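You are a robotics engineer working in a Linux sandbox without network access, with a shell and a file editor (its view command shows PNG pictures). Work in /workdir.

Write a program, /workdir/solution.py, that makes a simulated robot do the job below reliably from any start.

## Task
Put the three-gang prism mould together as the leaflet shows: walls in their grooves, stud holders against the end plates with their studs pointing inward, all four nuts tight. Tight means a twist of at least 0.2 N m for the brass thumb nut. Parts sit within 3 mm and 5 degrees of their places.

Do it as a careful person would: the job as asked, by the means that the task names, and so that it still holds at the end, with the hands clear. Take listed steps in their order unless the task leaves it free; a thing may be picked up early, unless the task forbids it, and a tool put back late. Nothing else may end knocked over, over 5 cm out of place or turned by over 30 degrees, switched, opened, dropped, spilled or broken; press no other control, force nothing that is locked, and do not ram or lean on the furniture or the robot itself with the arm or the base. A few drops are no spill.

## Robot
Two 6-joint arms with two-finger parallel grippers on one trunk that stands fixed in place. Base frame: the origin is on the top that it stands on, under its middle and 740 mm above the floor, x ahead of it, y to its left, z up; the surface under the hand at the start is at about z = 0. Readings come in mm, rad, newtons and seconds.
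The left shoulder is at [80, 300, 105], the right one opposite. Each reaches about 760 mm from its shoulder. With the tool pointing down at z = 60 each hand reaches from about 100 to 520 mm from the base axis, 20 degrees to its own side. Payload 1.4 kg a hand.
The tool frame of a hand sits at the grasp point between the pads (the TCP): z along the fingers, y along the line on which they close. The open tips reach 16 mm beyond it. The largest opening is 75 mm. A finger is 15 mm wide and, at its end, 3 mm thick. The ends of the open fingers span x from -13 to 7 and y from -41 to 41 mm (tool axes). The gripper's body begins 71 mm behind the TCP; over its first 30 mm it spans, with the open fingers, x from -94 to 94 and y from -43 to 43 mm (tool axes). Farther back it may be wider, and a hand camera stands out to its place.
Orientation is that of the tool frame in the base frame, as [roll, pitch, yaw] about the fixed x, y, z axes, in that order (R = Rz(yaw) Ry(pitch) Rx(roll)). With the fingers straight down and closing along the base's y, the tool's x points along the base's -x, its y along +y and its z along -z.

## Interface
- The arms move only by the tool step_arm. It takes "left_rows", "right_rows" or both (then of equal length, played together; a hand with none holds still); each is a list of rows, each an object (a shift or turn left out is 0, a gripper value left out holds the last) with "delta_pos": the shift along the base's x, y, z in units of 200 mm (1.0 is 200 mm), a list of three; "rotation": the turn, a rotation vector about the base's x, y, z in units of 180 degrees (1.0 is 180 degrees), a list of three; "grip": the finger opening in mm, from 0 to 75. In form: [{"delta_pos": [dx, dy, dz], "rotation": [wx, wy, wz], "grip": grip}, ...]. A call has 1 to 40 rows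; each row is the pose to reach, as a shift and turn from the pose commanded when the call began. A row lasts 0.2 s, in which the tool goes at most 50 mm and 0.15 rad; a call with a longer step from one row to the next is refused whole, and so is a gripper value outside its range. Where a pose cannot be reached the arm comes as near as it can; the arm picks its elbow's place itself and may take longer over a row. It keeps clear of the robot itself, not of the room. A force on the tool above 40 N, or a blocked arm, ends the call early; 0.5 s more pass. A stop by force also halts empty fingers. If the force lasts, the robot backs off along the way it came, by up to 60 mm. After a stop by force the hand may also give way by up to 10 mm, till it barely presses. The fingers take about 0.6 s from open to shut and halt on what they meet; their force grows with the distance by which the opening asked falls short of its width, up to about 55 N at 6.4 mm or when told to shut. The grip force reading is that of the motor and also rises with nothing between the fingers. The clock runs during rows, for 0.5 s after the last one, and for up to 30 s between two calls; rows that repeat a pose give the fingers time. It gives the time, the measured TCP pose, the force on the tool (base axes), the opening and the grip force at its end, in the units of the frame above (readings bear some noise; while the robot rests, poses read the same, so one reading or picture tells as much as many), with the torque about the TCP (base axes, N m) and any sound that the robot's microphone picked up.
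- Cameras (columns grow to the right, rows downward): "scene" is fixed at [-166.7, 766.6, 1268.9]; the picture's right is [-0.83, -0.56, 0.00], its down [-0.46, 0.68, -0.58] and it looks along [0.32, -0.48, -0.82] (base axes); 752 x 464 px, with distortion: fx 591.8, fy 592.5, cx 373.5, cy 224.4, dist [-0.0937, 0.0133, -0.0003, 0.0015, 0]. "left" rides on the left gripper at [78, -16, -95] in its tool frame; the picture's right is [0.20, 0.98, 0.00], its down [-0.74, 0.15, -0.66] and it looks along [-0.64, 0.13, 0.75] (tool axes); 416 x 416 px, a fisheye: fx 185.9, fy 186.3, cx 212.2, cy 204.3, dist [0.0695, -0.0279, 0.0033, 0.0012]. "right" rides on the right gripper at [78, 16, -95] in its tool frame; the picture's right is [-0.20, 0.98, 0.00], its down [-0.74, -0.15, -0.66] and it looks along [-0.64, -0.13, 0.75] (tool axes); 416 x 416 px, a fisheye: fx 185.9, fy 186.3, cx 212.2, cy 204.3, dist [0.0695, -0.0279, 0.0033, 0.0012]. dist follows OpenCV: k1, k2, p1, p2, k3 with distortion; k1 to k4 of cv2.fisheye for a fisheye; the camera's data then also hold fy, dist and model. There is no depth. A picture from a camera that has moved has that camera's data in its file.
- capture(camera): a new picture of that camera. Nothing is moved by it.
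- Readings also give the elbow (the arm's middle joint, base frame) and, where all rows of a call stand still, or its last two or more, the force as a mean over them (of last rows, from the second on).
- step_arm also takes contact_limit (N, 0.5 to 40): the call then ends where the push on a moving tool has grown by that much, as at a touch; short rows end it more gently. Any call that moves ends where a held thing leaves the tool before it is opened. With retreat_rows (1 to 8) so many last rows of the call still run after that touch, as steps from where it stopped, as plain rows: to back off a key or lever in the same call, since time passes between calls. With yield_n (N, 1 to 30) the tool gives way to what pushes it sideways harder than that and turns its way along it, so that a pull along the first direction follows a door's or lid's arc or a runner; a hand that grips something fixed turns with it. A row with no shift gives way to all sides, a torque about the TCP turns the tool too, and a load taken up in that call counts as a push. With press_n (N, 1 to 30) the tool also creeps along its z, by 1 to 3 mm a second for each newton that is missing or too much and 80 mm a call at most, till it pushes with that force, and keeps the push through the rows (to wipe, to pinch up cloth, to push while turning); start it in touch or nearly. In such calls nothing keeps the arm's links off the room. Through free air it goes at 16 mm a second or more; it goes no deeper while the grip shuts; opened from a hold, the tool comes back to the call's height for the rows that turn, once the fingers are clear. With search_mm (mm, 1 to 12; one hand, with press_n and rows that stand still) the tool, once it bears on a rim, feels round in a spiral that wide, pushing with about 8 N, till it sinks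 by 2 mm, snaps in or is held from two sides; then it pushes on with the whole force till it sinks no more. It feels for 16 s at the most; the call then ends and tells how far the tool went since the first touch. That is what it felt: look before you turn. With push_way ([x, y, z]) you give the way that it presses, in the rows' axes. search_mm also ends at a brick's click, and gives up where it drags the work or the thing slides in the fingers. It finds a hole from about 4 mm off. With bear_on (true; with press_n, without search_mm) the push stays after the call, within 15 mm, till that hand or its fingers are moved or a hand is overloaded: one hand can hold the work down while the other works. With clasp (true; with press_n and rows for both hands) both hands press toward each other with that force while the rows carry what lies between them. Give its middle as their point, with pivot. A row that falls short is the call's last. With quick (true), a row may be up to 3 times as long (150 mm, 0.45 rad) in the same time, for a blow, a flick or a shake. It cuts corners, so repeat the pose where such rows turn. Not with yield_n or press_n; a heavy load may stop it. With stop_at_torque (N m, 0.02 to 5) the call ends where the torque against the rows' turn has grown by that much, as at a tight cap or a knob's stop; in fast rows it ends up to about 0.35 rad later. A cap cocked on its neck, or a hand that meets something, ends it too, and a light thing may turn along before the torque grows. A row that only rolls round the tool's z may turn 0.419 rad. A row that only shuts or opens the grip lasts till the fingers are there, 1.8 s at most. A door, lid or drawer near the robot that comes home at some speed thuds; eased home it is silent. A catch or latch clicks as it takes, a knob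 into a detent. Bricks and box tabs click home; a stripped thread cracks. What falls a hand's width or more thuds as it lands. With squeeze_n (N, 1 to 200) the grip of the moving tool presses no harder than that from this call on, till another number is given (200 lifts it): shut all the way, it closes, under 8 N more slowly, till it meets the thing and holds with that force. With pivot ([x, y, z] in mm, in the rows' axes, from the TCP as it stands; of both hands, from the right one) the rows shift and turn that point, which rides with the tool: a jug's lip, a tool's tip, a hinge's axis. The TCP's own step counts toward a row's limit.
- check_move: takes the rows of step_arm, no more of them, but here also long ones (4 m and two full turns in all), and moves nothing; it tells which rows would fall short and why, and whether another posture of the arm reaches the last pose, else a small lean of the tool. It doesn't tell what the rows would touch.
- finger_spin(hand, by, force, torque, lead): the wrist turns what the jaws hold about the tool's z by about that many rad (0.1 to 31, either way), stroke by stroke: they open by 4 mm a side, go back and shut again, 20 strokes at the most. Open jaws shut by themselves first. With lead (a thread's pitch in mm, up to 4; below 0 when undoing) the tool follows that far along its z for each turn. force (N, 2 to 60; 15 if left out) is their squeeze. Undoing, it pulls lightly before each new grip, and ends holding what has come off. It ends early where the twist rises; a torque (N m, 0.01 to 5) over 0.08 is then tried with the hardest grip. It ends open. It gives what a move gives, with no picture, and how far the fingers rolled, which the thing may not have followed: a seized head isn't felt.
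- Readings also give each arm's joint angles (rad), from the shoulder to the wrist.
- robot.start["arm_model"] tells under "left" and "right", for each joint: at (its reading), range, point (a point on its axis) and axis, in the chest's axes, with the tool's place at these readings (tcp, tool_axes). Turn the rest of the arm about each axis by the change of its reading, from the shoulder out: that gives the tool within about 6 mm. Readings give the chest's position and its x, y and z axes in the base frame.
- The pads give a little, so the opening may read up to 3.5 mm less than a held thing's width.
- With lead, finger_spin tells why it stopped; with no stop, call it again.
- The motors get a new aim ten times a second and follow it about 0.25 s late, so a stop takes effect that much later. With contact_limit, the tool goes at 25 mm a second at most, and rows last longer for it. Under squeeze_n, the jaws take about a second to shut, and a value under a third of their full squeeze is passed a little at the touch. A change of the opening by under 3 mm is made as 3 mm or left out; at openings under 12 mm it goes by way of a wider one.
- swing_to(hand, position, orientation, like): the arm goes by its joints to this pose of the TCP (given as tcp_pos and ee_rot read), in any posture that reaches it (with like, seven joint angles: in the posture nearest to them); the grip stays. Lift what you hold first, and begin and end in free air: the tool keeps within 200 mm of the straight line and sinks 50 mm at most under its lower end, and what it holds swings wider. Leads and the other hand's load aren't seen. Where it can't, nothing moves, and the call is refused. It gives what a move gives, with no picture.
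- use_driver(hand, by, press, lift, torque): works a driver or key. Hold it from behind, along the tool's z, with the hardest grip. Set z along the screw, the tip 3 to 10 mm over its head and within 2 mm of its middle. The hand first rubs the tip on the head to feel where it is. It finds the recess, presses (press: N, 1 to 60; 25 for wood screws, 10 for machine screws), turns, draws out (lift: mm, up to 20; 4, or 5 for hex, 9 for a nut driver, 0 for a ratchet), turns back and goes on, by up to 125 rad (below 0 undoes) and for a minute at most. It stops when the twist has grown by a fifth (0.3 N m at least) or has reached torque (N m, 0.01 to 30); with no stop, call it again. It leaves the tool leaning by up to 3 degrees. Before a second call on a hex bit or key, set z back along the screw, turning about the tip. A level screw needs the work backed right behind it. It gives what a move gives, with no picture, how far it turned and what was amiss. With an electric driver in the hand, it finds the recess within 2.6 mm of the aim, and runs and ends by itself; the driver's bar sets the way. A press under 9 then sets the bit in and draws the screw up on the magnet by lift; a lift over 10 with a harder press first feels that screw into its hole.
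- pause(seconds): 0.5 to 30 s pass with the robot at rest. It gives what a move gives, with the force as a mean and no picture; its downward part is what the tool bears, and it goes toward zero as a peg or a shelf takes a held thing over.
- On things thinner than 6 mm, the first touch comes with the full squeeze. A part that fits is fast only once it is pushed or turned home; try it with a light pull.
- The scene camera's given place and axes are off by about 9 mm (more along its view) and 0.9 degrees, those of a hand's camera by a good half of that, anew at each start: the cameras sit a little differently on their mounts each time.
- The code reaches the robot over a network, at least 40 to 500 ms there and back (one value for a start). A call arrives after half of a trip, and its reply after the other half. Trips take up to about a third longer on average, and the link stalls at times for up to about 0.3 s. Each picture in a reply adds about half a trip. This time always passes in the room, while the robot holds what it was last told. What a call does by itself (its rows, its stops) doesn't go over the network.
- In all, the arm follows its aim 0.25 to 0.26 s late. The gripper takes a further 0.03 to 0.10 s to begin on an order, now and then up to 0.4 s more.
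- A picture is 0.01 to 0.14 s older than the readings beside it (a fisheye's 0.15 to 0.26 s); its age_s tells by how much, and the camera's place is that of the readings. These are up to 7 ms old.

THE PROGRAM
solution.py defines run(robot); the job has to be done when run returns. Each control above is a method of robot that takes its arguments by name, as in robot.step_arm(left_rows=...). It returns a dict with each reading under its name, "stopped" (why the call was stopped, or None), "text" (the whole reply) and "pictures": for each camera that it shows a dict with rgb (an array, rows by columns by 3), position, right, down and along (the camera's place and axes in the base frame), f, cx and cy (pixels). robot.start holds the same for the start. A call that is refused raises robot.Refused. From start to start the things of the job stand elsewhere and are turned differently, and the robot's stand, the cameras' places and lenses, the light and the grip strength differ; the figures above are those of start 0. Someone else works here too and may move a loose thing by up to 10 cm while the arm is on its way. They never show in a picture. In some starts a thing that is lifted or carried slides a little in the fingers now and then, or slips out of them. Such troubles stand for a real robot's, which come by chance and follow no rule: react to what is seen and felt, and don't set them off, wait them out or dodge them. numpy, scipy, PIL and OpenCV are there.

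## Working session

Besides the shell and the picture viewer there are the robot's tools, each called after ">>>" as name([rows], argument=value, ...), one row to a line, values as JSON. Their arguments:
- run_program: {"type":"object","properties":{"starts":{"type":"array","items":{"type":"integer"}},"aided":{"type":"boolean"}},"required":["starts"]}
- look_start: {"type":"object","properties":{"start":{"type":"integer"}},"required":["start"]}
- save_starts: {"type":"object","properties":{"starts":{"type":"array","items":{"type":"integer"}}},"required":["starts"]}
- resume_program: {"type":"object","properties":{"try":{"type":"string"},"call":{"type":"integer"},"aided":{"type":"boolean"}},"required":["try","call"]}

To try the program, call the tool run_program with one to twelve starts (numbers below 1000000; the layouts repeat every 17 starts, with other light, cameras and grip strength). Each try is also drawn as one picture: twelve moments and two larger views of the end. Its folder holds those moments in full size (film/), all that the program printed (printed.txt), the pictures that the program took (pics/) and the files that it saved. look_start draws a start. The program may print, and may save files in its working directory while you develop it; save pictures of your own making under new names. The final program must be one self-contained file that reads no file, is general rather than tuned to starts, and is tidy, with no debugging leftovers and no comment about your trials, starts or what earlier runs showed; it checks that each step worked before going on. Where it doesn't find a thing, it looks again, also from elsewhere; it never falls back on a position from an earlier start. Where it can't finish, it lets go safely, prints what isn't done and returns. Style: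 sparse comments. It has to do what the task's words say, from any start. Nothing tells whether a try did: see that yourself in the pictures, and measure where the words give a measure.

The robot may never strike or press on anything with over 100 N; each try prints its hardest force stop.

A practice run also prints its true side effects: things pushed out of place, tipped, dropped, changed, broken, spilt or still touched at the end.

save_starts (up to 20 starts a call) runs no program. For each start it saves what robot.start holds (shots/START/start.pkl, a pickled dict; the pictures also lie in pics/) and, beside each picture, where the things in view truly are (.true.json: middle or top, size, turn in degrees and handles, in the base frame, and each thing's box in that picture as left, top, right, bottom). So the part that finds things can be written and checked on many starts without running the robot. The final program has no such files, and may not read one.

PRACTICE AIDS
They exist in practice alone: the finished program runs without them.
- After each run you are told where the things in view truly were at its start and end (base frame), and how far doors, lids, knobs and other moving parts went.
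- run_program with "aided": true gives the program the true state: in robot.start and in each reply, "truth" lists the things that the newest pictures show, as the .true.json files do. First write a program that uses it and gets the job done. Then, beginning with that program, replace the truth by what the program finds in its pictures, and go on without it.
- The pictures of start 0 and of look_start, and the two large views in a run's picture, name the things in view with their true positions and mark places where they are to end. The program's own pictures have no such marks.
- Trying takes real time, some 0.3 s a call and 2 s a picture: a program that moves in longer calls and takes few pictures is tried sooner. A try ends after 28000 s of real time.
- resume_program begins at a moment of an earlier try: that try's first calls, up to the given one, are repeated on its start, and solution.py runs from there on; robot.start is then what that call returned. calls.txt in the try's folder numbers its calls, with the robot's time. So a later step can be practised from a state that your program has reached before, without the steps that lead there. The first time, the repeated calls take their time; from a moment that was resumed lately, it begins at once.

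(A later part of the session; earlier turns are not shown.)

```bash
cd /workdir; cat src/d_arm.py src/e_plan.py
```

```text
# ---------------------------------------------------------------- one arm

DOWN = np.diag([-1.0, 1.0, -1.0])
STIFFNESS = np.array([80.0, 80.0, 80.0, 10.0, 10.0, 10.0])
FRICTION = np.array([6, 11, 10, 7, 7, 7]) / 1000
# Joint offsets (rad), give of the four loaded joints (rad per N m) and shift of the arm's foot (mm).
ERROR_MEAN = np.r_[np.zeros(6), 0.0015, 0.008, 0.011, 0.015, np.zeros(3)]
ERROR_SPREAD = np.r_[0.02, 0.02, 0.03, 0.045, 0.035, 0.035, 0.002, 0.004, 0.008, 0.01, 8, 5, 6]
PARKING = 0.7
MAST = np.array([[(-45, -45, 0), (45, 45, 900)]], float)
# The room round the arms' feet and behind the mast that the robot keeps its hands out of.
GUARDED = np.array([box for y in (-300, 300) for box in ([(0, y - 60, 0), (120, y + 60, 150)], [(16, y - 118, 0), (104, y + 118, 58)])]
                   + [[(-600, -100, 0), (-110, 100, 900)]], float)
PARKED_ARM = np.array([[(-240, -68, 140), (195, 68, 460)], [(-110, -68, 0), (60, 68, 140)]], float)


class Trouble(Exception):
    """A step did not work out."""


class Blocked(Trouble):
    """A move was not begun, for want of room."""


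def camera_mount(name):
    side = 1 if name == "right" else -1
    along = unit(np.array([-0.643, -0.133 * side, 0.7545]))
    right = np.array([-0.203 * side, 0.979, 0])
    right = unit(right - along * (along @ right))
    return frame((78, 16 * side, -95), np.stack([right, np.cross(along, right), along], 1))


class Arm:
    """Moves an arm by its joints, and corrects its readings by a model of its errors that pictures teach."""

    def __init__(self, robot, name):
        self.robot, self.name = robot, name
        self.side = 1 if name == "left" else -1
        chest = frame(robot.start["chest position"], np.array(robot.start["chest axes"], float).T)
        self.chain = Chain(robot.start["arm_model"][name], chest)
        self.error = ERROR_MEAN.copy()
        self.mount = camera_mount(name)
        self.take(None, None)
        self.view = None
        self.opening = 75.0
        foot = self.chain.point[0] * (1, 1, 0)
        self.home = self.chain.inverse(frame(foot, Z * self.side * PARKING) @ frame((138, 0, 180), rot(-0.55 * Y) @ DOWN))[0]
        self.fence = [(PARKED_ARM, frame(foot * (1, -1, 0), -Z * self.side * PARKING)), (MAST, np.eye(4))]
        self.keep_out = [self.fence[0], (GUARDED, np.eye(4))]
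        self.parked, self.adrift = True, False
        self.note(robot.start)
        self.aim = self.q.copy()

    def note(self, reply):
        read = lambda key: reply[self.name + key]
        pose = frame(read("_tcp_pos"), Rotation.from_euler("xyz", read("_ee_rot")).as_matrix())
        q = np.array(read("_joint angles"), float)[self.chain.used]
        trust = np.repeat((0.0007 / 0.15, 0.0007 / 0.001), 3)
        J = trust[:, None] * self.chain.jacobian(q)
        self.q = q + np.linalg.solve(J.T @ J + np.eye(6), J.T @ (trust * gap(self.chain.forward(q), pose)))
        self.width, self.force = read("_gripper_width"), np.array(read("_contact_force"), float)
        self.reply = reply

    def call(self, control, **arguments):
        try:
            self.note(getattr(self.robot, control)(**arguments))
        except self.robot.Refused as refusal:
            raise Trouble("the %s arm refused a move (%s)" % (self.name, refusal))

    def torques(self, q, own=True):
        """Gravity's torque on each joint (N m) from the load and, if asked, the arm's own weight."""
        points, axes = self.chain.joints(q)
        tool = self.chain.forward(q)
        weights = [(apply(tool, self.load[1]), self.load[0], 6)]
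        if own:
            weights += [(points[..., 1:3, :].mean(-2), 1.2, 2), (points[..., 2:4, :].mean(-2), 1.0, 3), (points[..., 3, :], 0.45, 4),
                        (apply(tool, (-44, 0, -166)), 0.4, 5), (apply(tool, (-35, 0, -100)), 0.9, 6)]
        return sum(np.sum(axes * np.cross(at[..., None, :] - points, -0.00981 * mass * Z), -1) * (np.arange(6) < borne)
                   for at, mass, borne in weights)

    def bend(self, q):
        return self.error[:6] + np.r_[0, self.error[6:10], 0] * self.torques(q)

    def pose(self, q=None):
        """Where the tool truly is at these readings of the joints."""
        q = self.q if q is None else q
        return shifted(self.chain.forward(q + self.bend(q)), self.error[10:])

    def error_slope(self, q):
        J = self.chain.jacobian(q + self.bend(q))
        return np.hstack([J, (J * self.torques(q))[:, 1:5], np.eye(6)[:, :3]])

    def solve(self, T):
        """Joint readings for a batch of tool poses, and the room (rad) that is left to the joints' stops."""
        true, stretch, _ = self.chain.inverse(shifted(T, -self.error[10:]))
        q = true - self.bend(true - self.bend(true))
        low, high = self.chain.range.T
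        low = np.maximum(low, np.where(np.arange(6) == 2, self.chain.straight + 0.2, low))
        room = np.minimum(q - low, high - q).min(-1)
        return q, np.where(stretch > 1, room, stretch / 200 - 0.2)

    def posture(self, T):
        """Joint readings for a tool pose, which must be in reach or no farther out of it than the hand is now."""
        q, room = self.solve(T)
        if room < min(self.solve(self.pose())[1], 0) - 0.03:
            raise Blocked("a place is out of the %s arm's reach" % self.name)
        return q

    def hover(self, T, spare):
        """Joint readings for a tool pose, or for one so much higher if that is in reach."""
        q, room = self.solve(shifted(T, Z * spare))
        return q if room > 0.02 else self.posture(T)

    def stretched(self, q):
        """From 0 to 1, how near the arm is to full stretch, where it moves and feels least well."""
        return ramp(q[..., 2] - self.chain.straight, 0.85, 0.4)

    def bones(self, q):
        """Points along the turntable, the upper arm, the forearm (eight each) and the wrist."""
        points = np.moveaxis(self.chain.joints(q)[0] + self.error[10:], -2, 0)
        return np.concatenate([np.linspace(a, b, n, axis=-2) for a, b, n in zip(points, points[1:], (8, 8, 8, 3))], -2)

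    def body(self):
        """Balls that cover the arm and its hand."""
        bones, hand = self.bones(self.q), hand_balls(self.name, self.opening)
        return np.vstack([bones, apply(self.pose(), hand[:, :3])]), np.r_[np.full(len(bones), 48), hand[:, 3] + 6]

    def elbow_room(self, q):
        """For each posture, the least gap of the arm to the other arm, the mast and the partition, and of the hand to its own arm."""
        bones, hand = self.bones(q), hand_balls(self.name, self.opening)[-22:]
        own = np.linalg.norm(apply(self.pose(q), hand[:, :3])[:, :, None] - bones[:, None, 4:15], axis=-1) - hand[:, 3:] - 42
        return np.minimum(clearance(bones[:, 8:], 40, self.fence), own.min((1, 2)))

    def aim_for(self, q):
        """The command under which the joints come to these readings with the load."""
        return q - self.torques(q, own=False) / STIFFNESS

    def drag(self, q):
        """How far the joints trail their command by friction."""
        return FRICTION + 0.15 * np.abs(self.aim_for(q) - q)

    def strides(self, path):
        """The length of each step of a path: its shift in mm, or a like measure of its turn."""
        steps = np.diff(self.chain.forward(path), axis=0)
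        return np.maximum(np.linalg.norm(steps[:, :3, 3], axis=1), 219 * np.linalg.norm(steps[:, :3, :3], axis=(1, 2)))

    def play(self, aims, grip=None, **options):
        """Commands these joint angles and openings, row by row; False if the arm fell short or met the torque it was to stop at."""
        knots = np.vstack([self.aim, np.clip(np.atleast_2d(aims), *(self.chain.range + (0.01, -0.01)).T)])
        counts = 1 + (self.strides(knots) / (128 if options.get("quick") else 43)).astype(int)
        aims = np.vstack([np.linspace(a, b, count + 1)[1:] for a, b, count in zip(knots, knots[1:], counts)])
        while len(aims):
            start = self.chain.forward(self.aim)
            steps = np.array([gap(start, T) for T in self.chain.forward(aims[:40])])
            for step, before in zip(steps[1:, 3:], steps[:, 3:]):
                step -= 2 * np.pi * unit(step) * (np.linalg.norm(step - before) > np.pi)
            rows = [dict(delta_pos=list(d[:3] / 200), rotation=list(d[3:] / np.pi)) for d in steps]
            for row, opening in zip(rows, () if grip is None else np.atleast_1d(grip)):
                row["grip"] = self.opening = float(opening)
            self.call("step_arm", **{self.name + "_rows": rows}, **options)
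            self.aim, aims = aims[len(steps) - 1], aims[len(steps):]
            stopped = self.reply["stopped"]
            if stopped or "out of reach" in self.reply["text"]:
                self.anchor(self.aim_for(self.q))
                if stopped and "stop_at_torque" not in options:
                    raise Trouble(stopped)
                return False
        if self.adrift:
            self.anchor(self.aim)
        return True

    def glide(self, aims, speed=200.0, rest=0, **options):
        """Commands a path through these joint angles that starts and ends gently (speed in mm/s)."""
        knots = np.vstack([self.aim, aims])
        t = np.linspace(0, len(knots) - 1, 20 * len(knots))
        path = np.stack([np.interp(t, np.arange(len(knots)), column) for column in knots.T], 1)
        length = np.r_[0, np.cumsum(self.strides(path) + 1e-9)]
        count = int(np.ceil(length[-1] / (0.2 * speed))) + (2 if length[-1] > 0.2 * speed else 0)
        pace = np.minimum(1, np.minimum(np.arange(count) + 0.6, np.arange(count)[::-1] + 0.6) / 2)
        marks = np.cumsum(pace) / pace.sum() * length[-1]
        rows = np.stack([np.interp(marks, length, column) for column in path.T], 1)
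        return self.play(np.vstack([rows] + [rows[-1]] * rest), **options)

    def follow(self, tools, speed):
        """Takes the tool on from the first of these poses through the others, leading each joint by its friction."""
        path = np.array([self.posture(T) for T in tools])
        self.glide((self.aim_for(path) + 0.9 * self.drag(path) * np.sign(np.gradient(path, axis=0)))[1:], speed, rest=1)

    def anchor(self, aim):
        """Gives an absolute command after a call that has moved the command by itself; if refused, again after the next move."""
        aim = np.clip(aim, *(self.chain.range + (0.01, -0.01)).T)
        T = self.chain.forward(aim)
        try:
            self.call("swing_to", hand=self.name, position=list(T[:3, 3]), like=list(self.reply[self.name + "_joint angles"]),
                      orientation=list(Rotation.from_matrix(T[:3, :3]).as_euler("xyz")))
            self.aim, self.adrift = aim, False
        except Trouble:
            self.aim, self.adrift = self.q, True

    def press(self, aims, force):
        """Commands these joint angles while pushing down, and then rests on what it has met."""
        self.play(aims, press_n=force, push_way=[0, 0, -1])
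        self.anchor(self.q)

    def grip(self, opening, squeeze=200):
        self.play([self.aim] * np.size(opening), opening, squeeze_n=squeeze)

    def take(self, part, held):
        """Notes what the hand carries, and its pose in the tool's frame."""
        self.part, self.held, self.taken = part, held, held
        self.load = (KINDS[part.kind].mass, apply(held, middle_of(part.kind))) if part else (0.0, np.zeros(3))

    def look(self):
        view = View(self.robot.capture(camera=self.name)["pictures"][self.name], self.pose() @ self.mount)
        mask_hand(view, self.mount, self.width)
        self.view = view
        return view


# ---------------------------------------------------------------- room to move, grasps

def hand_balls(name, opening):
    """Centres and radii of balls that cover the hand, in the tool's frame."""
    levels = [(16.5, -5, 2.3), (11, -10, 3.3), (5, -16, 4.4), (-3, -23, 5.8), (-11, -30, 7.3), (-20, -38, 11), (-30, -46, 15),
              (-40, -55, 19), (-50, -64, 23)]
    finger = [(x, t, z) for z, far, thick in levels for x in np.linspace(far, 6.4, int((6.4 - far) / 7) + 2) for t in (0, thick)]
    balls = [np.c_[finger_points(finger, side, opening), np.zeros(len(finger))] for side in (-1, 1)]
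    y = camera_mount(name)[1, 3]
    body = [(x, y, z, 10) for x, z in ((-56, -53), (-68, -53.5), (-82, -58)) for y in range(-30, 31, 12)]
    body += [(x, y, -74, 18) for x in (-82, -60, -38, -14) for y in (-33, -11, 11, 33)]
    body += [(80, y, -100, 28), (50, 0.7 * y, -115, 18), (20, 0.4 * y, -125, 18)]
    body += [(-44, 0, -110, 42), (-44, 0, -155, 42), (-44, 0, -205, 62)]
    return np.vstack(balls + [body])


def part_balls(kind, radius):
    """Balls of this radius over a part's boxes."""
    grids = [np.stack(np.meshgrid(*[np.linspace(a, b, int((b - a) / 13) + 2) for a, b in box.T]), -1).reshape(-1, 3)
             for box in SHAPES[kind].boxes]
    points = np.vstack(grids)
    return np.c_[points, np.full(len(points), radius)]


def clearance(centres, radii, obstacles, floor=True):
    """For each set of balls in a batch, the least distance (up to 30 mm) to the table and the obstacles."""
    least = np.minimum((centres[..., 2] - radii).min(-1), 30) if floor else np.full(centres.shape[:-2], 30.0)
    flat, radii = centres.reshape(-1, 3), np.broadcast_to(radii, centres.shape[:-1]).ravel()
    owner = np.repeat(np.arange(least.size), centres.shape[-2])
    least = np.array(least).ravel()
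    low, high = flat.min(0) - 95, flat.max(0) + 95
    for boxes, T in obstacles:
        corners = apply(T, boxes.mean((0, 1))) + np.outer((-1, 1), np.abs(T[:3, :3]) @ np.ptp(boxes, axis=(0, 1)))
        if (corners[0] > high).any() or (corners[1] < low).any():
            continue
        local = apply(inv(T), flat)
        outside = np.maximum(boxes[:, 0].min(0) - local, local - boxes[:, 1].max(0)).max(1)
        near = np.flatnonzero(outside - radii < least[owner])
        d = np.maximum(boxes[:, 0] - local[near, None], local[near, None] - boxes[:, 1])
        distance = np.linalg.norm(np.maximum(d, 0), axis=-1) + np.minimum(d.max(-1), 0)
        np.minimum.at(least, owner[near], distance.min(1) - radii[near])
    return least.reshape(centres.shape[:-2])


def room_for(balls, poses, obstacles, floor=True):
    return clearance(apply(poses, balls[:, :3]), balls[:, 3], obstacles, floor)


def grasps(eye, tips, tilts, shifts=(0,), yaws=(0,)):
    """Tool poses that close along an upright part's y, with the fingertips at these heights and the camera above eye, and their costs."""
    corners = finger_points(FINGER_OUTLINE[1:4] + [(6.4, 0, 16.4)], 1, 0)
    poses, costs = [], []
    for tip, yaw, tilt, shift in product(tips, yaws, tilts, shifts):
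        R = rot(Y * tilt * DEG) @ DOWN
        pad = R @ (0, 0, 6 if tip < 15 else 11)
        poses.append(frame(turn=Z * yaw * DEG) @ frame((shift - pad[0], 0, tip - (corners @ R.T)[:, 2].min()), R))
        costs.append((tilt / 20) ** 2 + abs(shift) / 8 + (tip - tips[0]) / 6)
    sighted = apply(np.array(poses), camera_mount("left")[:3, 3])[:, 2] > eye
    return np.array(poses)[sighted], np.array(costs)[sighted]


def laid(kind, turn):
    """A part's pose when it is turned by so many degrees from upright and rests with its middle over the origin."""
    R = rot(turn * DEG)
    return frame(-Z * ((corners_of(kind) - middle_of(kind)) @ R[2]).min(), R) @ frame(-middle_of(kind))


ON_BACK = laid("holder", 90 * X)
ON_STUD = frame((0, 4, 0), -48 * DEG * X) @ frame((0, -4, 0))
# The ways in which a part that has fallen over is put down on its way back to upright.
LYING = dict({kind: [laid(kind, 90 * Y)] for kind in ("end", "wall", "bar", "nut")}, holder=[ON_BACK, ON_STUD])
# How far the hand keeps back from a part that stands on end, before and after it holds it.
BACK = 50


def on_end(kind, pose):
    return np.ptp(corners_of(kind) @ pose[2, :3]) > 150


def long_grasps(kind, rolls, gap, *layout):
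    """Grasps of a long part that lies rolled by these angles, which leave at least this gap between it and the hand's body."""
    poses, costs = grasps(*layout)
    poses, costs = np.concatenate([inv(laid(kind, roll * X)) @ poses for roll in rolls]), np.tile(costs, len(rolls))
    body = hand_balls("left", 0)
    clear = room_for(body[body[:, 3] > 0], poses, [(SHAPES[kind].boxes, np.eye(4))], False) > gap
    return poses[clear], costs[clear]


def bay_grasps(tip):
    """Grasps of a holder by its faces, with the fingers midway between the walls of a bay."""
    poses, costs = grasps(75, (tip,), TILTS, yaws=(0, 180))
    corners = finger_points(FINGER_OUTLINE, 1, 0)
    outline = apply(poses, np.linspace(corners[:-1], corners[1:], 30).reshape(-1, 3))
    across = np.ma.masked_where(outline[..., 2] > HEIGHT + 2.5, outline[..., 0])
    poses[:, 0, 3] -= (across.min(1) + across.max(1)) / 2
    narrow = np.array(across.max(1) - across.min(1) < 31 + (29 - tip) / 4)
    return poses[narrow], costs[narrow]


def stud_grasps():
    """Grasps of a holder that lies on its back."""
    poses, costs = grasps(0, (10.5, 16), (-48, -26, -20, 0, 20, 26, 44), yaws=(90, 270))
    poses = inv(ON_BACK) @ poses
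    return poses[poses[:, 2, 2] < 0.01], costs[poses[:, 2, 2] < 0.01]


def side_grasps():
    """Grasps from above of a nut that lies on its rim."""
    poses, costs = grasps(0, (4,), (-15, 0, 15), yaws=(0, 180))
    return frame(2.5 * Z) @ inv(LYING["nut"][0]) @ poses, costs


class Kind:
    """How a kind of part is handled: its name, its mass (kg), how deep it goes into its seat, the turns (degrees) that leave it
    looking the same, and sets of grasps with their widths: first those that seat it, then those that only fetch it."""

    def __init__(self, name, mass, depth, turns, *holds):
        self.name, self.mass, self.depth = name, mass, depth
        self.turns = np.array([np.eye(3)] + [rot(v * DEG) for v in turns])
        columns = [(poses, costs, np.full(len(costs), width), np.full(len(costs), i == 0)) for i, (width, poses, costs) in enumerate(holds)]
        self.grasps, self.costs, self.widths, self.seating = map(np.concatenate, zip(*columns))
        self.costs = np.where(self.seating, self.costs, 6 + self.costs / 2)


TILTS = range(-42, 43, 6)
FLIPS = (180 * X, 180 * Y, 180 * Z)
STANDING = (76, (12, 21), TILTS, (0, -9, 9, -18, 18))
FALLEN = (46, (2.5,), range(-24, 25, 6), (0, -8, 8), (0, 180))
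KINDS = dict(
    end=Kind("end plate", 0.70, 58, [180 * Y],
             (14, *long_grasps("end", [0], 1.5, *STANDING, (0, 180))),
             (40, *long_grasps("end", (90, -90), 10, *FALLEN))),
    wall=Kind("wall", 0.57, 40, FLIPS,
              (10, *long_grasps("wall", [0], 1.5, *STANDING)),
              (40, *long_grasps("wall", [90], 10, *FALLEN))),
    holder=Kind("stud holder", 0.11, 40, (90 * Y, 180 * Y, 270 * Y),
                (8, *bay_grasps(29)),
                (6, *stud_grasps()),
                (8, *grasps(0, (27,), (-48, 18, 24, 30, 36, 42), (0, -6, 6), (0, 180))),
                (39, *grasps(0, (20, 26), range(-36, 49, 12), (0, 4), (90, 270))),
                (39, *grasps(0, (20, 26), (-54, -66, -78), (-8,), (90, 270)))),
    bar=Kind("clamp bar", 0.40, 18, FLIPS,
             (30, *grasps(*FALLEN[:4])),
             (10, *long_grasps("bar", [90], 10, 46, (8,), *FALLEN[2:]))),
    nut=Kind("thumb nut", 0.07, 8, [a * Z for a in range(10, 360, 10)],
             (26, *grasps(30, (4,), range(-48, 49, 6))),
             (26, *grasps(30, (10.5,), range(-36, -5, 6), (0, 3, 6))),
             (26, *grasps(0, (8,), (42, -48), (5.5, -7.5))),
             (26, *side_grasps())))
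# Grasps anywhere along a long part, which do for dragging it.
TOWS = {kind: long_grasps(kind, [0], 1.5, 30, tips, range(-60, 61, 6), (0, -40, 40, -60, 60, -76, 76), (0, 180))
        for kind, tips in dict(end=(14, 24), wall=(14, 24), bar=(2.5,)).items()}


def twins(kind, pose):
    """The poses that look the same as this one and stand as nearly upright as any of them."""
    poses = np.array([pose @ frame(middle_of(kind), R) @ frame(-middle_of(kind)) for R in KINDS[kind].turns])
    return poses[poses[:, 2, 2] > poses[:, 2, 2].max() - 0.1]


def off_table(kind, rest):
    """Which grasps keep the hand off the table while the part lies in this way."""
    return room_for(hand_balls("left", 30), rest @ KINDS[kind].grasps, []) > 1.2


def seats(kind):
    """The places of a kind of part, in the base plate's frame."""
    if kind == "end":
        return [flat_pose(s * STUD_X, 0, PLATE, s * np.pi / 2) for s in (1, -1)]
    if kind == "wall":
        return [flat_pose(0, y, PLATE, 0) for y in GROOVES]
    if kind == "holder":
        return [flat_pose(s * (STUD_X - 11), y, PLATE, s * np.pi / 2) for s in (1, -1) for y in BAYS]
    if kind == "bar":
        return [flat_pose(s * STUD_X, 0, PLATE + HEIGHT, np.pi / 2) for s in (1, -1)]
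    return [flat_pose(x, y, PLATE + HEIGHT + BAR, 0) for x in (STUD_X, -STUD_X) for y in (STUD_Y, -STUD_Y)]


def hold_costs(arm, tools, obstacles, lift, opening, strain=5, tall=False):
    """How awkward each of these tool poses is, also when lifted or drawn back from a tall part; infinite where it cannot be taken."""
    stack = np.stack([tools, shifted(tools, Z * lift)] + [shifted(tools @ frame(-BACK * Z), 12 * Z)] * bool(tall))
    q, room = arm.solve(stack)
    costs = np.where(room.min(0) > 0.05, 0.1 / np.maximum(room.min(0), 0.05), np.inf) + 4 * ramp(-arm.side * q[0, ..., 0], 1.1, 1.45)
    costs += strain * arm.stretched(q).max(0)
    opening = np.broadcast_to(opening, costs.shape)
    for width in np.unique(opening) if obstacles is not None else ():
        good = np.isfinite(costs) & (opening == width)
        if good.any():
            clear = room_for(hand_balls(arm.name, width), stack[:, good], obstacles + arm.keep_out).min(0)
            clear = np.minimum(clear, arm.elbow_room(q[2 if tall else 0, good]) + 6)
            costs[good] += np.where(clear > 1.2, (100 if tall else 3) / np.maximum(clear, 1.2), np.inf)
    return costs
```

```bash
cd /workdir; cat src/f_bench.py
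```

```text
# ---------------------------------------------------------------- the bench: what stands where, and how to get about

class Part:
    def __init__(self, kind, pose):
        self.kind, self.pose, self.shape = kind, pose, SHAPES[kind]
        self.seat, self.handled, self.fast = None, False, False


POSTS = np.array([*MAST] + [box for y in (-300, 300) for box in (
    [(20, y - 45, 0), (110, y + 45, 150)], [(22, y - 102, 0), (98, y + 102, 20)])], float)
PARTITION = np.array([[(-900, 85, 0), (900, 300, 900)]], float)
ARM_SLACK = prior((2, 2, 1.5), 0.6)


def slab(height):
    return np.array([[(-200, -900, 0), (1000, 900, height)]], float), np.eye(4)


class Bench:
    def __init__(self, robot):
        self.robot = robot
        self.arms = [Arm(robot, "left"), Arm(robot, "right")]
        self.parts = []
        self.base = self.leaflet = self.top = None
        self.sightings, self.views = [], []
        self.fixtures = [(POSTS, np.eye(4))]
        self.unseen = [slab(50)]
        self.hints, self.ghosts = [], []
        self.upset, self.setbacks = False, 0
        self.rng = np.random.default_rng(0)

    def obstacles(self, *skip):
        return self.fixtures + self.unseen + [(p.shape.boxes, p.pose) for p in self.parts if p not in skip]

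    def scenery(self, *skip):
        return [(p.shape, p.pose) for p in self.parts if p not in skip]

    def mould(self):
        return [self.base] + [p for p in self.parts if p.seat is not None]

    def look(self, arm):
        """A picture from a hand's camera, with a mask of what the robot leaves open."""
        view = arm.look()
        view.open = view.clear.copy()
        for other in self.arms:
            if other.part:
                other.part.pose = other.pose() @ other.held
            centres, radii = other.body()
            count = 16 if other is arm else None
            blot(view, view.open, centres[:count], radii[:count])
        return view

    def balls(self, arm):
        balls = hand_balls(arm.name, arm.opening)
        if arm.part:
            held = part_balls(arm.part.kind, 0)
            balls = np.vstack([balls, np.c_[apply(arm.held, held[:, :3]), held[:, 3]]])
        return balls

    def raised(self, arm, q, height):
        """A posture with the tool straight above where it is, or else with the arm lifted from the shoulder."""
        T = arm.pose(q)
        rise = max(0.0, height - T[2, 3])
        up, room = arm.solve(shifted(T, Z * rise))
        return up if room > 0.05 else q + np.eye(6)[1] * rise / arm.chain.jacobian(q)[2, 1]

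    def travel(self, arm, goal, speed=200.0):
        """Takes the hand to these joint readings on a way that keeps clear of everything."""
        for other in self.arms:
            if other is not arm and not other.parked:
                self.park(other)
        self.route(arm, goal, speed)

    def ways(self, arm, start, goal):
        """Lists of postures that lead to the goal: the plainest first, and then random detours."""
        yield [start, goal]
        for pull, height in ((0, 100), (0, 130), (0, 170), (0.5, 130), (1, 130)):
            ups = [self.raised(arm, q, height) for q in (start, goal)]
            pulled = [q + pull * (arm.home - q) * (0, 1, 1, 1, 0, 0) for q in ups]
            yield [start, ups[0]] + (pulled if pull else []) + [ups[1], goal]
        ups = np.array([self.raised(arm, q, 100) for q in (start, goal)])
        vias = ups + self.rng.random((400, 2, 1)) * (ups[::-1] - ups) / 2 + self.rng.normal(0, 0.25, (400, 2, 6))
        vias = vias[((arm.solve(arm.pose(vias))[1] > 0.1) & (arm.pose(vias)[..., 2, 3] > 110)).all(1)]
        for first, second in vias[:40]:
            yield [start, ups[0], first, second, ups[1], goal]

    def route(self, arm, goal, speed=200.0):
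        start, balls, obstacles = arm.q, self.balls(arm), self.obstacles(arm.part) + arm.keep_out
        room = lambda q: np.minimum(room_for(balls, arm.pose(q), obstacles), arm.elbow_room(q) + 18)
        ends = room(np.array([start, goal]))
        best = (-np.inf, None)
        for number, way in enumerate(self.ways(arm, start, goal)):
            path = np.vstack([np.linspace(a, b, 2 + int(np.abs(b - a).max() / 0.04)) for a, b in zip(way, way[1:])])
            poses = arm.pose(path)
            away = [np.linalg.norm(apply(poses, balls[::9, :3]) - apply(poses[i], balls[::9, :3]), axis=-1).max(-1) for i in (0, -1)]
            need = np.minimum(18, np.minimum(*[end - 1.5 + 0.15 * d for end, d in zip(ends, away)]))
            best = max(best, ((room(path) - need).min(), way), key=lambda entry: entry[0])
            if best[0] > (0 if number < 5 else -4):
                break
        log("route", arm.name, len(best[1]), best[0], number)  # dbg
        if best[0] < -8:
            raise Blocked("there is no free way for the %s hand" % arm.name)
        arm.parked = False
        way = [q for q, before in zip(best[1][1:], best[1]) if np.abs(q - before).max() > 1e-3]
        for q in way:
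            lead = arm.drag(q) * np.sign(q - arm.q) * (np.abs(q - arm.q) > 0.002)
            arm.glide(arm.aim_for(q) + lead, speed, rest=int(q is way[-1]))

    def park(self, arm):
        self.route(arm, arm.home)
        arm.parked = True

    def viewpoints(self, arm, target, distances, count, margin=29):
        """Random postures, clear of everything, in which the hand's camera has the target well in view."""
        rng, foot = self.rng, arm.chain.point[0]
        heading = np.arctan2(*(target - foot)[1::-1])
        R = (axis_turns(Z, heading) @ axis_turns(Y, rng.uniform(-0.75, 0.2, count)) @ axis_turns(X, rng.normal(0, 0.2, count))
             @ axis_turns(Z, rng.uniform(-1.8, 1.8, count)) @ DOWN)
        ray = unit(np.c_[rng.normal(0, 0.15, count), rng.uniform(-0.75, -0.2, count), np.ones(count)])
        sight = apply(arm.mount, ray * rng.uniform(*distances, (count, 1)))
        tools = np.tile(np.eye(4), (count, 1, 1))
        tools[:, :3, :3], tools[:, :3, 3] = R, target - (R @ sight[..., None])[..., 0]
        q, room = arm.solve(tools)
        good = np.flatnonzero(room > 0.12)
        if len(good):
            room = room_for(self.balls(arm), tools[good], self.obstacles(arm.part) + arm.keep_out)
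            good = good[(room >= margin) & (arm.elbow_room(q[good]) > 15)]
        return q[good], tools[good]

    def in_view(self, arm, tools, points):
        """Which points the hand's camera would show from each of these poses of the tool."""
        eyes = tools @ arm.mount
        return arm.view.shows(arm.view.project((points - eyes[:, None, :3, 3]) @ eyes[:, :3, :3]), arm.view.clear)

    def visit(self, arm, postures):
        """Goes to the first of these postures that has a free way to it, and gives its number."""
        for i, posture in enumerate(postures[:6]):
            try:
                self.travel(arm, posture)
                return i
            except Blocked:
                continue

    def overlook(self, arm, points, distances):
        """A picture from high over the middle of these points that shows them, or None."""
        middle = points.mean(0)
        postures, tools = self.viewpoints(arm, middle, distances, 2500)
        aside = np.linalg.norm(((tools @ arm.mount)[:, :3, 3] - middle)[:, :2], axis=1)
        if self.visit(arm, postures[np.argsort(aside / 500 - self.in_view(arm, tools, points).mean(1))]) is not None:
            return self.look(arm)

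    # ------------------------------------------------------------ calibration

    def find_mount(self, arm):
        """Where the camera sits on the hand, from the outline of the open fingers."""
        nominal = camera_mount(arm.name)
        view = View(self.robot.capture(camera=arm.name)["pictures"][arm.name], nominal)
        spread = joined(prior(3.5, 0.3), np.r_[6 * nominal[:3, 2], 0, 0, 0][:, None])
        for widen in (1, 2):
            fit = Fit([view], [(finger_shape(arm.width), np.eye(4))], spread * np.repeat((widen, 1), 3)[:, None], (0, 0, 0), seek=8)
            log("mount", arm.name, fit.nudge[:3], fit.support)  # dbg
            if fit.support > 0.85:
                arm.mount, arm.view = inv(fit.moved(np.eye(4))) @ nominal, view
                mask_hand(view, arm.mount, arm.width)
                return True
        return False

    def sight_base(self, arm, spread):
        view, tool = self.look(arm), arm.pose()
        fit = Fit([view], [(self.base.shape, self.base.pose)], spread, tool[:3, 3], self.scenery(self.base), seek=5)
        show("calib", view, fit)  # dbg
        if fit.support > 0.7 and fit.seen > 50:
            noise = 3 * np.linalg.inv(fit.info + np.linalg.inv(4 * spread @ spread.T))
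            self.note_base(arm, arm.q, view, inv(fit.moved(self.base.pose)) @ tool, noise)

    def note_base(self, arm, q, view, tool, noise):
        """Adds a sighting: joint readings, and the tool's pose in the base plate's frame that the view shows for them."""
        slack = arm.chain.jacobian(q) * (0.0015, 0.0015, 0.002, 0.004, 0.004, 0.004)
        noise = noise + slack @ slack.T + prior(0.3, 0.1) ** 2
        self.sightings.append((arm, q, tool, np.linalg.inv(np.linalg.cholesky(noise))))
        self.views.append(view)
        self.adjust()

    def adjust(self):
        """The arms' errors and the base plate's place that best explain all sightings of the plate."""
        spread = np.r_[ERROR_SPREAD, ERROR_SPREAD, 30, 30, 0.1]
        mean = np.r_[ERROR_MEAN, ERROR_MEAN, self.base.pose[:2, 3], yaw_of(self.base.pose)]
        state = np.r_[self.arms[0].error, self.arms[1].error, mean[26:]]
        for _ in range(3):
            rows, misses = [np.diag(1 / spread)], [(mean - state) / spread]
            for arm, q, tool, whiten in self.sightings:
                T = self.base.pose @ tool
                miss = whiten @ gap(arm.pose(q), T)
                slope = np.zeros((6, 29))
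                first = 13 * self.arms.index(arm)
                slope[:, first:first + 13] = arm.error_slope(q)
                slope[:, 26:] = -about(np.eye(6)[:, [0, 1, 5]], self.base.pose[:3, 3], T[:3, 3])
                trust = 1 / np.sqrt(1 + miss @ miss / 30) if len(self.sightings) > 3 else 1
                rows.append(trust * whiten @ slope)
                misses.append(trust * miss)
            state = state + np.linalg.lstsq(np.vstack(rows) * spread, np.concatenate(misses), rcond=None)[0] * spread
            self.arms[0].error, self.arms[1].error = state[:13], state[13:26]
            self.base.pose = flat_pose(state[26], state[27], 0, state[28])
        for view, (arm, _, tool, _) in zip(self.views, self.sightings):
            view.pose = self.base.pose @ tool @ arm.mount
        log("adjust", np.array([np.linalg.norm(m) for m in misses[1:]]).round(1))  # dbg

    def calibrate(self, arm, wanted=8):
        """Looks at the base plate from postures that tell most about the arm's errors."""
        known, before = np.eye(13), len(self.sightings)
        for _ in range(2 * wanted):
            done = len(self.sightings) - before
            if done >= wanted:
                break
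            postures, tools = self.viewpoints(arm, self.base.pose[:3, 3], (190, 300) if done else (260, 340), 600)
            shown = self.in_view(arm, tools, apply(self.base.pose, self.base.shape.samples[::9, 0] * (1.15, 1.15, 1))).mean(1)
            postures = postures[np.argsort(-shown)[:max(3, len(shown) * (done + 1) // (done + 4))]]
            postures = self.rng.permutation(postures)[:60]
            slopes = np.array([np.linalg.solve(prior(1, 0.3), arm.error_slope(q)) * ERROR_SPREAD for q in postures])
            order = np.argsort([0.3 * np.abs(q - arm.q).max() - np.linalg.slogdet(known + s.T @ s)[1] for q, s in zip(postures, slopes)])
            taken = self.visit(arm, postures[order])
            if taken is not None:
                known += slopes[order[taken]].T @ slopes[order[taken]]
                self.sight_base(arm, prior(14, 2.5) if done < 2 else prior(6, 1.8) if done < 4 else prior(3, 1))
        log("error", arm.name, arm.error[:10] * 1000, arm.error[10:], self.base.pose[:2, 3], yaw_of(self.base.pose) / DEG)  # dbg
        if len(self.sightings) - before < wanted / 2:
            raise Trouble("the %s hand's camera does not make out the base plate" % arm.name)
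```

```bash
cd /workdir; cat src/fa_survey.py
```

```text
# ---------------------------------------------------------------- finding the parts

class Survey(Bench):
    def put_leaflet(self, pose):
        """Notes the leaflet, and the partition that stands behind it."""
        self.leaflet = Part("leaflet", pose)
        self.parts = [p for p in self.parts if p.kind != "leaflet"] + [self.leaflet]
        self.fixtures[1:] = [(PARTITION, flat_pose(pose[0, 3], pose[1, 3], 0, yaw_of(pose)))]
        for arm in self.arms:
            arm.fence[2:] = self.fixtures[1:]

    def fold_up(self):
        """Draws both arms in and finds where their cameras sit."""
        for arm in self.arms:
            self.route(arm, np.r_[arm.q[0], arm.home[1:]])
            found = self.find_mount(arm)
            for pan in (0.5, -0.4, 1):
                if not found:
                    self.route(arm, arm.home * (pan, 1, 1, 1, 1, 1))
                    found = self.find_mount(arm)
            self.park(arm)
            if not found:
                raise Trouble("the %s hand's camera does not make out its fingers" % arm.name)

    def spot_base(self, view):
        """The base plate's best fit to a view whose pitch is known only roughly: its merit, its pose as seen and as on the table."""
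        eye, results = view.pose, [(0, None, None)]
        for pitch in range(-13, 9, 3):
            view.pose = turned(eye, eye[:3, 3], eye[:3, 0] * pitch * DEG)
            for _, T in Hunt(view, "base", lambda _: -12, self.rng).run(view.open, 1, (15, 0.02, 0.02))[:2]:
                fit = Fit([view], [(SHAPES["base"], T)], prior(8, 2), T[:3, 3])
                T = fit.moved(T)
                flat = turned(T, eye[:3, 3], np.cross(T[:3, 2], Z))
                merit = fit.merit * min(fit.seen / 60, 1) * ramp(abs(flat[2, 3]), 45, 20)
                results.append((merit, eye @ inv(view.pose) @ T, flat_pose(flat[0, 3], flat[1, 3], 0, yaw_of(flat))))
        view.pose = eye
        return max(results, key=lambda entry: entry[0])

    def glances(self):
        """Pictures from postures that are drawn in too far to meet anything, each with its arm and joint readings."""
        for pan in (-0.7, -1.3):
            for arm in self.arms:
                aside = self.rng.uniform(0, 0.5) * (self.setbacks > 0)
                self.route(arm, arm.home * (pan + aside, 1, 1, 1, 1, 1) - (0, 0, 0, 0.35 - aside / 2, 0, 0))
            for arm in self.arms:
                yield arm, self.look(arm), arm.q

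    def find_base(self):
        """Notes the base plate where two or more glances agree on it."""
        for arm in self.arms:
            arm.error = ERROR_MEAN.copy()
        found = [(*self.spot_base(view), arm, view, q) for arm, view, q in self.glances()]
        found = [entry for entry in found if entry[0] > 0.5]
        alike = lambda A, B: np.linalg.norm((A - B)[:2, 3]) < 75 and abs(A[:3, 0] @ B[:3, 0]) > 0.98
        log("base", [(round(f[0], 2), *f[2][:2, 3].round(), round(yaw_of(f[2]) / DEG)) for f in found])  # dbg
        found = max(([entry for entry in found if alike(entry[2], first[2])] for first in found),
                    key=lambda group: sum(entry[0] for entry in group), default=[])
        if len(found) < 2:
            raise Trouble("the base plate is not to be seen")
        flat = found[0][2]
        self.base = Part("base", flat @ frame(turn=Z * np.pi * (flat[1, 0] < 0)))
        self.parts, self.sightings, self.views = [self.base], [], []
        for _, seen, _, arm, view, q in found:
            seen = seen @ frame(turn=Z * np.pi * (seen[:3, 0] @ self.base.pose[:3, 0] < 0))
            self.note_base(arm, q, view, inv(seen) @ view.pose @ inv(arm.mount), prior(4, 1) ** 2)

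    def find_leaflet(self):
        """Gives the pose, in the base plate's frame, of the leaflet that stands behind it."""
        results = []
        for view in self.views:
            for _, T in Hunt(view, "leaflet", lambda _: 0, self.rng).run(view.open, count=5000)[:5]:
                ahead = flat_pose(T[0, 3], T[1, 3], 0, yaw_of(T)) @ frame((0, -215, 0))
                if np.linalg.norm((ahead - self.base.pose)[:3, 3]) < 200:
                    fits = [Fit([other], [(SHAPES["leaflet"], T)], prior((12, 12, 6), (1, 1, 2)), T[:3, 3]) for other in self.views]
                    merits = np.array([max(fit.merit, 0.01) for fit in fits])
                    results.append((merits.mean(), nudged(T, np.average([fit.nudge for fit in fits], 0, merits ** 3))))
        merit, T = max(results, key=lambda entry: entry[0], default=(0, None))
        log("leaflet", [(round(s, 2), *T[:3, 3].round()) for s, T in sorted(results, key=lambda e: -e[0])])  # dbg
        if merit < 0.25:
            raise Trouble("the leaflet is not to be seen")
        return inv(self.base.pose) @ T

    def get_bearings(self):
        """Finds the base plate and the leaflet, and calibrates both arms on the plate."""
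        self.find_base()
        leaflet, rough = self.find_leaflet(), len(self.views)
        self.put_leaflet(self.base.pose @ leaflet)
        for arm in self.arms:
            self.unseen = [slab(50), (SHAPES["leaflet"].boxes + [[(-25, 0, 0), (25, 25, 25)]], self.leaflet.pose)]
            self.calibrate(arm)
            self.put_leaflet(self.base.pose @ leaflet)
        del self.sightings[:rough], self.views[:rough]
        self.adjust()
        self.put_leaflet(self.base.pose @ leaflet)

    # ------------------------------------------------------------ where to look

    def find_edges(self, views):
        """Notes the bench top's frame and how far it reaches to the sides and the front, from where the views show its colour."""
        grid = np.array([(x, y, 0.0) for x in range(-840, 841, 12) for y in range(-560, 441, 12)])
        middle = self.fixtures[1][1] @ frame((0, -300, 0))
        votes, weights = np.full(len(grid), 0.001), np.full(len(grid), 0.005)
        for view in views:
            P = apply(inv(view.pose) @ middle, grid)
            uv = view.project(P)
            weight = view.shows(uv, view.open) * (P[:, 2] > 0) * (300 / np.linalg.norm(P, axis=1)) ** 4
            votes += weight * (1 - 2 * np.maximum(sample(view.colour("steel"), uv), sample(view.colour("blue"), uv)))
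            weights += weight
        options = []
        for yaw in np.arange(-12, 13) * DEG:
            x, y, _ = (grid @ rot(Z * yaw)).T
            sums = [np.bincount((out[band] / 12).astype(int), (votes / weights)[band]).cumsum() for out, band in (
                (-x, (x < 0) & (abs(y) < 320)), (x, (x > 0) & (abs(y) < 320)), (-y, (y < 0) & (abs(x) < 480)))]
            step = sum(np.take(s, s.argmax() + np.array([-3, 0, 3]), mode="clip") @ (-1, 2, -1) for s in sums)
            options.append((step, yaw, [12 * s.argmax() + 12 for s in sums]))
        _, yaw, (left, right, front) = max(options)
        self.top = middle @ frame(turn=Z * yaw), np.array([(-max(left, 450), -max(front, 360)), (max(right, 450), 370)])
        log("bench", yaw / DEG, left, right, front)  # dbg

    def on_bench(self, points, margin=0):
        local, (low, high) = apply(inv(self.top[0]), points)[..., :2], self.top[1]
        return ((local > low + margin) & (local < high - margin)).all(-1)

    def table(self):
        """Points over the bench top that nothing fixed covers."""
        points = np.array([(x, y, 20.0) for x in range(-140, 900, 40) for y in range(-760, 761, 40)])
        points = points[self.on_bench(points, 20)]
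        return points[clearance(points[:, None], np.zeros(1), self.fixtures + [(self.leaflet.shape.boxes, self.leaflet.pose)], False) > 15]

    def covered(self, view, eyes, points, mask):
        """How well a camera like the view's, at each of these poses, shows each point within a mask."""
        P = (points - eyes[:, None, :3, 3]) @ eyes[:, :3, :3]
        distance = np.linalg.norm(P, axis=-1)
        steep = (eyes[:, None, 2, 3] - points[:, 2]) / distance
        return (view.shows(view.project(P), mask) * ramp(distance, 520, 340) * ramp(steep, 0.45, 0.7)
                * ramp(P[..., 2] / distance, 0.42, 0.68))

    def shown(self, view, points, *skip):
        return self.covered(view, view.pose[None], points, view.open)[0] * ~hidden(points, view, self.scenery(*skip))

    def best_views(self, kind, T, views, count=3):
        points = apply(T, corners_of(kind))
        worth = [self.shown(v, points, self.leaflet).mean() / np.linalg.norm(v.pose[:3, 3] - T[:3, 3]) for v in views]
        return [views[i] for i in np.argsort(worth)[::-1][:count] if worth[i] >= 0.3 * max(worth)]

    def explore(self, points, views, least):
        """Adds the picture that does most to show each of these points twice with its surroundings, if one is worth taking."""
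        inner = lambda mask: cv2.erode(mask, cv2.getStructuringElement(cv2.MORPH_ELLIPSE, (31, 31)))
        shown = [self.covered(view, view.pose[None], points, inner(view.open))[0] for view in views]
        wanted = np.clip(1 - 0.65 * sum(shown, np.zeros(len(points))), 0, 1)
        options = []
        for arm in [arm for arm in self.arms if arm.part] or self.arms:
            mine = wanted * (np.linalg.norm(points - arm.chain.point[0], axis=1) < 850)
            for target in points[self.rng.choice(len(points), 10, p=mine / mine.sum())] if mine.sum() > 0.1 else []:
                postures, tools = self.viewpoints(arm, target, (230, 430), 80)
                if len(postures):
                    gain = np.minimum(0.65 * self.covered(arm.view, tools @ arm.mount, points, inner(arm.view.clear)), wanted).sum(1)
                    gain *= (0.75 if arm.parked else 1) / (1 + 0.1 * np.abs(postures - arm.q).max(1))
                    options.append((gain.max(), arm, postures[gain.argmax()]))
        for gain, arm, posture in sorted(options, key=lambda entry: -entry[0])[:5]:
            if gain > least and self.visit(arm, [posture]) is not None:
                views.append(self.look(arm))
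                log("explore", gain, wanted.sum())  # dbg
                show("survey", views[-1])  # dbg
                return True
        return False

    # ------------------------------------------------------------ what the pictures show

    def floor(self, places):
        """The height of what lies under these places: the table, the rack or the mould."""
        height = np.zeros(len(places))
        for part in self.mould() + [p for p in self.parts if p.kind == "rack"]:
            size = part.shape.boxes[0, 1]
            inside = (np.abs(apply(inv(part.pose), np.c_[places, height])[:, :2]) < size[:2]).all(1)
            height[inside] = np.maximum(height[inside], part.pose[2, 3] + size[2])
        return height

    def fresh(self, view, kind, loose):
        """The pixels that show the bench, less those that known things of this kind's colour take up."""
        h, w = view.mask.shape
        eye, grid = view.pose[:3, 3], np.stack(np.meshgrid(np.arange(2, w, 4), np.arange(2, h, 4)), -1)
        rays = view.rays(grid.reshape(-1, 2)) @ view.pose[:3, :3].T
        ground = eye + rays * (-eye[2] / np.minimum(rays[:, 2:], -0.01))
        free = self.on_bench(ground, -20) & (rays[:, 2] < -0.3)
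        known = [p for p in self.parts if p is self.leaflet or COLOURS[p.kind] == COLOURS[kind] and not (loose and p is self.base)]
        for boxes, T in self.fixtures[:1] + [(p.shape.boxes, p.pose) for p in known]:
            free[free] = ~blocked(apply(inv(T), ground[free]), apply(inv(T), eye), boxes + [[-4] * 3, [4] * 3])
        return view.open * cv2.resize(free.reshape(grid.shape[:2]).astype(np.uint8), (w, h), interpolation=cv2.INTER_NEAREST)

    def rested(self, kind, T, within=6):
        """The pose near this one in which the part rests on what is under it, and level if it is so within these degrees."""
        middle, R = apply(T, middle_of(kind)), T[:3, :3]
        ups = [R @ rot(-X * rest * DEG) @ up for rest in RESTS[kind] for up in (Z, -Z)] + [R @ X, -R @ X]
        up = max(ups, key=lambda up: up[2])
        if up[2] > np.cos(within * DEG):
            R = rot(unit(np.cross(up, Z)) * np.arccos(min(up[2], 1))) @ R
        points = (part_balls(kind, 0)[:, :3] - middle_of(kind)) @ R.T
        floors = np.zeros(len(points)) if kind == "rack" else self.floor(middle[:2] + points[:, :2])
        heights = np.r_[np.unique(floors) - points[:, 2].min(), (floors - points[:, 2]).max()]
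        middle[2] = heights[np.argmin(np.abs(heights - middle[2]))]
        return frame(middle, R) @ frame(-middle_of(kind))

    def weigh(self, kind, T, views, others, lean=1.0):
        """How well the views bear out a part near this pose, how much of it they show, and its pose."""
        shape, centre = SHAPES[kind], apply(T, middle_of(kind))
        spread = prior((5, 5, 3.5), (lean, lean, max(lean, 250 / np.ptp(shape.boxes[..., 0]))))
        rows = []
        for view in views:
            fit = Fit([view], [(shape, T)], spread, centre, others, seek=2)
            pose = fit.moved(T)
            merit = fit.merit * ramp(share(view, COLOURS[kind], tinted(kind, pose), others), 0.1, 0.6)
            if kind == "holder":
                stud = apply(pose, np.linspace((0, 8, 19.5), (0, 16, 19.5), 6))
                merit *= ramp(share(view, "steel", stud, others + [(BARE_HOLDER, pose)], 0.3), -0.6, 0.4)
            if fit.seen > 10:
                rows.append((merit, fit.seen, fit.nudge))
        if not rows:
            return 0.0, 0.0, T
        merit, seen, nudges = map(np.array, zip(*rows))
        nudge = np.average(nudges, 0, seen * np.maximum(merit, 0.01) ** 3)
        result = merit @ seen / seen.sum(), seen.sum(), nudged(frame(centre), nudge) @ frame(-centre) @ T
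        if lean > 1 and result[0] > 0.4:
            level = self.rested(kind, result[2], 50)
            if np.linalg.norm(gap(level, result[2])[3:]) > 6 * DEG:
                return max(result, self.weigh(kind, level, views, others), key=lambda entry: entry[0])
        return result

    def overlaps(self, kind, T):
        things = [(p.shape.boxes, p.pose) for p in self.parts if p.kind not in ("rack", "base") or kind == "rack"]
        core = np.c_[middle_of(kind) + 0.6 * (part_balls(kind, 0)[:, :3] - middle_of(kind)), part_balls(kind, 0)[:, 3]]
        return room_for(core, T[None], things + self.fixtures[:1], False)[0] < -1

    def missing(self, *kinds):
        return sum(COUNTS[kind] - sum(p.kind == kind for p in self.parts) for kind in kinds or KINDS)

    def candidates(self, views, kinds, loose):
        """Unlike poses, the likeliest first, in which these views may show the missing parts."""
        pool, kept = [], []
        for view, kind in product(views, [kind for kind in kinds if self.missing(kind)]):
            hunt, fresh = Hunt(view, kind, (lambda _: 0) if kind == "rack" else self.floor, self.rng), self.fresh(view, kind, loose)
            found = hunt.run(fresh, 3, (6, 0.1, 0.25), 5000) if loose else hunt.run(fresh)
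            pool += [(score, kind, T) for score, T in found if score > 0.35]
        for _, kind, T in sorted(pool, key=lambda entry: -entry[0]):
            marks = np.r_[apply(T, middle_of(kind)), 30 * np.abs(T[:3, :2]).ravel()]
            if not any(k == kind and np.abs(marks - m).max() < 5 for k, m in kept):
                kept.append((kind, marks))
                if self.missing(kind) and not self.overlaps(kind, T):
                    yield kind, T

    def find_rack(self, views):
        results = [self.weigh(kind, T, self.best_views(kind, T, views), self.scenery())
                   for kind, T in islice(self.candidates(views, ["rack"], False), 8)]
        merit, _, T = max(results, key=lambda entry: entry[0], default=(0, 0, None))
        log("rack", sorted(round(r[0], 2) for r in results))  # dbg
        if merit > 0.3:
            self.parts.append(Part("rack", self.rested("rack", T)))

    def detect(self, views, loose=False, fresh=0):
        """Adds the missing parts that these views, or the last so many, show, the plainest first; loose ones may lie in any way."""
        doubtful = []
        for kind, T in islice(self.candidates(views[-fresh:], KINDS, loose), 20 if fresh else 80):
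            shown, lean = self.best_views(kind, T, views), 4.0 if loose or kind == "holder" else 1.0
            results = [self.weigh(k, pose, shown, self.scenery(), lean) + (k,) for k, pose in rivals(kind, T)]
            merit, seen, T, kind = max(results, key=lambda entry: entry[0])
            merit = merit * ramp(seen, 15, 25 if kind in ("nut", "holder") else 70) - 0.2 * (apply(T, middle_of(kind))[2] > PLATE + HEIGHT)
            if merit > 0.7:
                self.admit(kind, T)
            elif merit > 0.55 and all(np.linalg.norm(T[:3, 3] - place) > 30 for place in self.ghosts):
                doubtful.append((min(merit, self.weigh(kind, self.rested(kind, T), shown, self.scenery(), lean)[0]), kind, T))
            log("weighed", kind, [round(r[0], 2) for r in results], seen, T[:3, 3].round(), round(yaw_of(T) / DEG), T[2, :3]) if merit > 0.55 else 0  # dbg
        for merit, kind, T in sorted(doubtful, key=lambda entry: -entry[0]):
            if merit > 0.55:
                self.admit(kind, T)

    def admit(self, kind, T):
        """Adds a part at the resting pose near this one, if it can be there."""
        pose = self.rested(kind, T)
        middle = apply(pose, middle_of(kind))
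        beside = room_for(part_balls(kind, 0), pose[None], [(self.leaflet.shape.boxes, self.leaflet.pose)], False)[0]
        on_plate = (np.abs(apply(inv(self.base.pose), middle)[:2]) < (145, 120)).all()
        expected = COLOURS[kind] != "steel" or not on_plate or any(np.linalg.norm(hint - middle) < 150 for hint in self.hints)
        possible = self.on_bench(middle, 12) and beside > 3 and abs(pose[2, 3] - T[2, 3]) < 12
        if expected and possible and self.missing(kind) and not self.overlaps(kind, pose):
            self.parts.append(Part(kind, pose))
            log("found", kind, pose[:3, 3].round())  # dbg

    def survey(self, views):
        """Looks all over the bench for the rack and the parts."""
        self.unseen = [slab(50)]
        for _ in range(20):
            self.find_edges(self.views + views)
            if not self.explore(self.table(), views, 3.5):
                break
        if self.missing("rack"):
            self.find_rack(views)
        self.detect(views)
        self.detect(views, True)
        self.search()

    def search(self):
        """Looks for missing parts, first where they were last known to be."""
        table = self.table()
        areas = [table[np.linalg.norm((table - hint)[:, :2], axis=1) < radius] for radius in (90, 180) for hint in self.hints]
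        self.unseen, taken = [slab(80)], []
        for points in areas + [table]:
            views = []
            while self.missing() and len(points) and len(views) < 20 and self.explore(points, views, 0.006 * len(points) + 0.7):
                taken.append(views[-1])
                if self.missing("rack") and self.missing("holder"):
                    self.find_rack(taken)
                self.detect(taken, fresh=1)
                self.detect(taken, True, fresh=1)
        self.unseen, self.hints = [], []

    def lose(self, part):
        log("LOST", part.kind, part.pose[:3, 3])  # dbg
        self.parts.remove(part)
        self.hints.append(part.pose[:3, 3])
        if not part.handled:
            self.ghosts.append(part.pose[:3, 3])

    def review(self, view, place, target=None):
        """Brings the loose things round a place up to date from a view; False if one is gone or is not as it was taken to be."""
        same = True
        loose = [p for p in self.parts if p.kind in COUNTS and p.seat is None and all(p is not arm.part for arm in self.arms)]
        for part in sorted(loose, key=lambda p: (p is target, p.kind != "rack")):
            away = clearance(place[None, None], np.zeros(1) + 150, [(part.shape.boxes, part.pose)], False)[0] + 150
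            shown = self.shown(view, apply(part.pose, corners_of(part.kind) * (0.9, 0.9, 1)), part).mean()
            if part is not target and (away > 160 or shown < 0.35):
                continue
            lean = 4.0 if part.kind == "holder" else 1.0 if abs(part.pose[2, 2]) > 0.999 else 3.0
            looks = [(k, T) for k, T in rivals(part.kind, part.pose) if k == part.kind][:2 if part is target else 1]
            results = [self.weigh(k, T, [view], self.scenery(part), lean) for k, T in looks]
            flipped = len(results) > 1 and results[1][0] > results[0][0] + 0.06
            merit, _, T = results[int(flipped)]
            show("review " + part.kind, view, parts=[(part.shape, T)]) if part is target and merit < 0.6 else 0  # dbg
            log("review", part.kind, part is target, shown, [round(r[0], 2) for r in results], results[0][1], gap(part.pose, T)[:3])  # dbg
            if merit > (0.35 if part.kind == "rack" else 0.45) and (away < 100 or part is target):
                part.pose, same = self.rested(part.kind, T), same and not flipped
            elif part is target or merit < 0.15 and shown > 0.6 and part.kind != "rack":
                self.lose(part)
                same = False
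        return same
```

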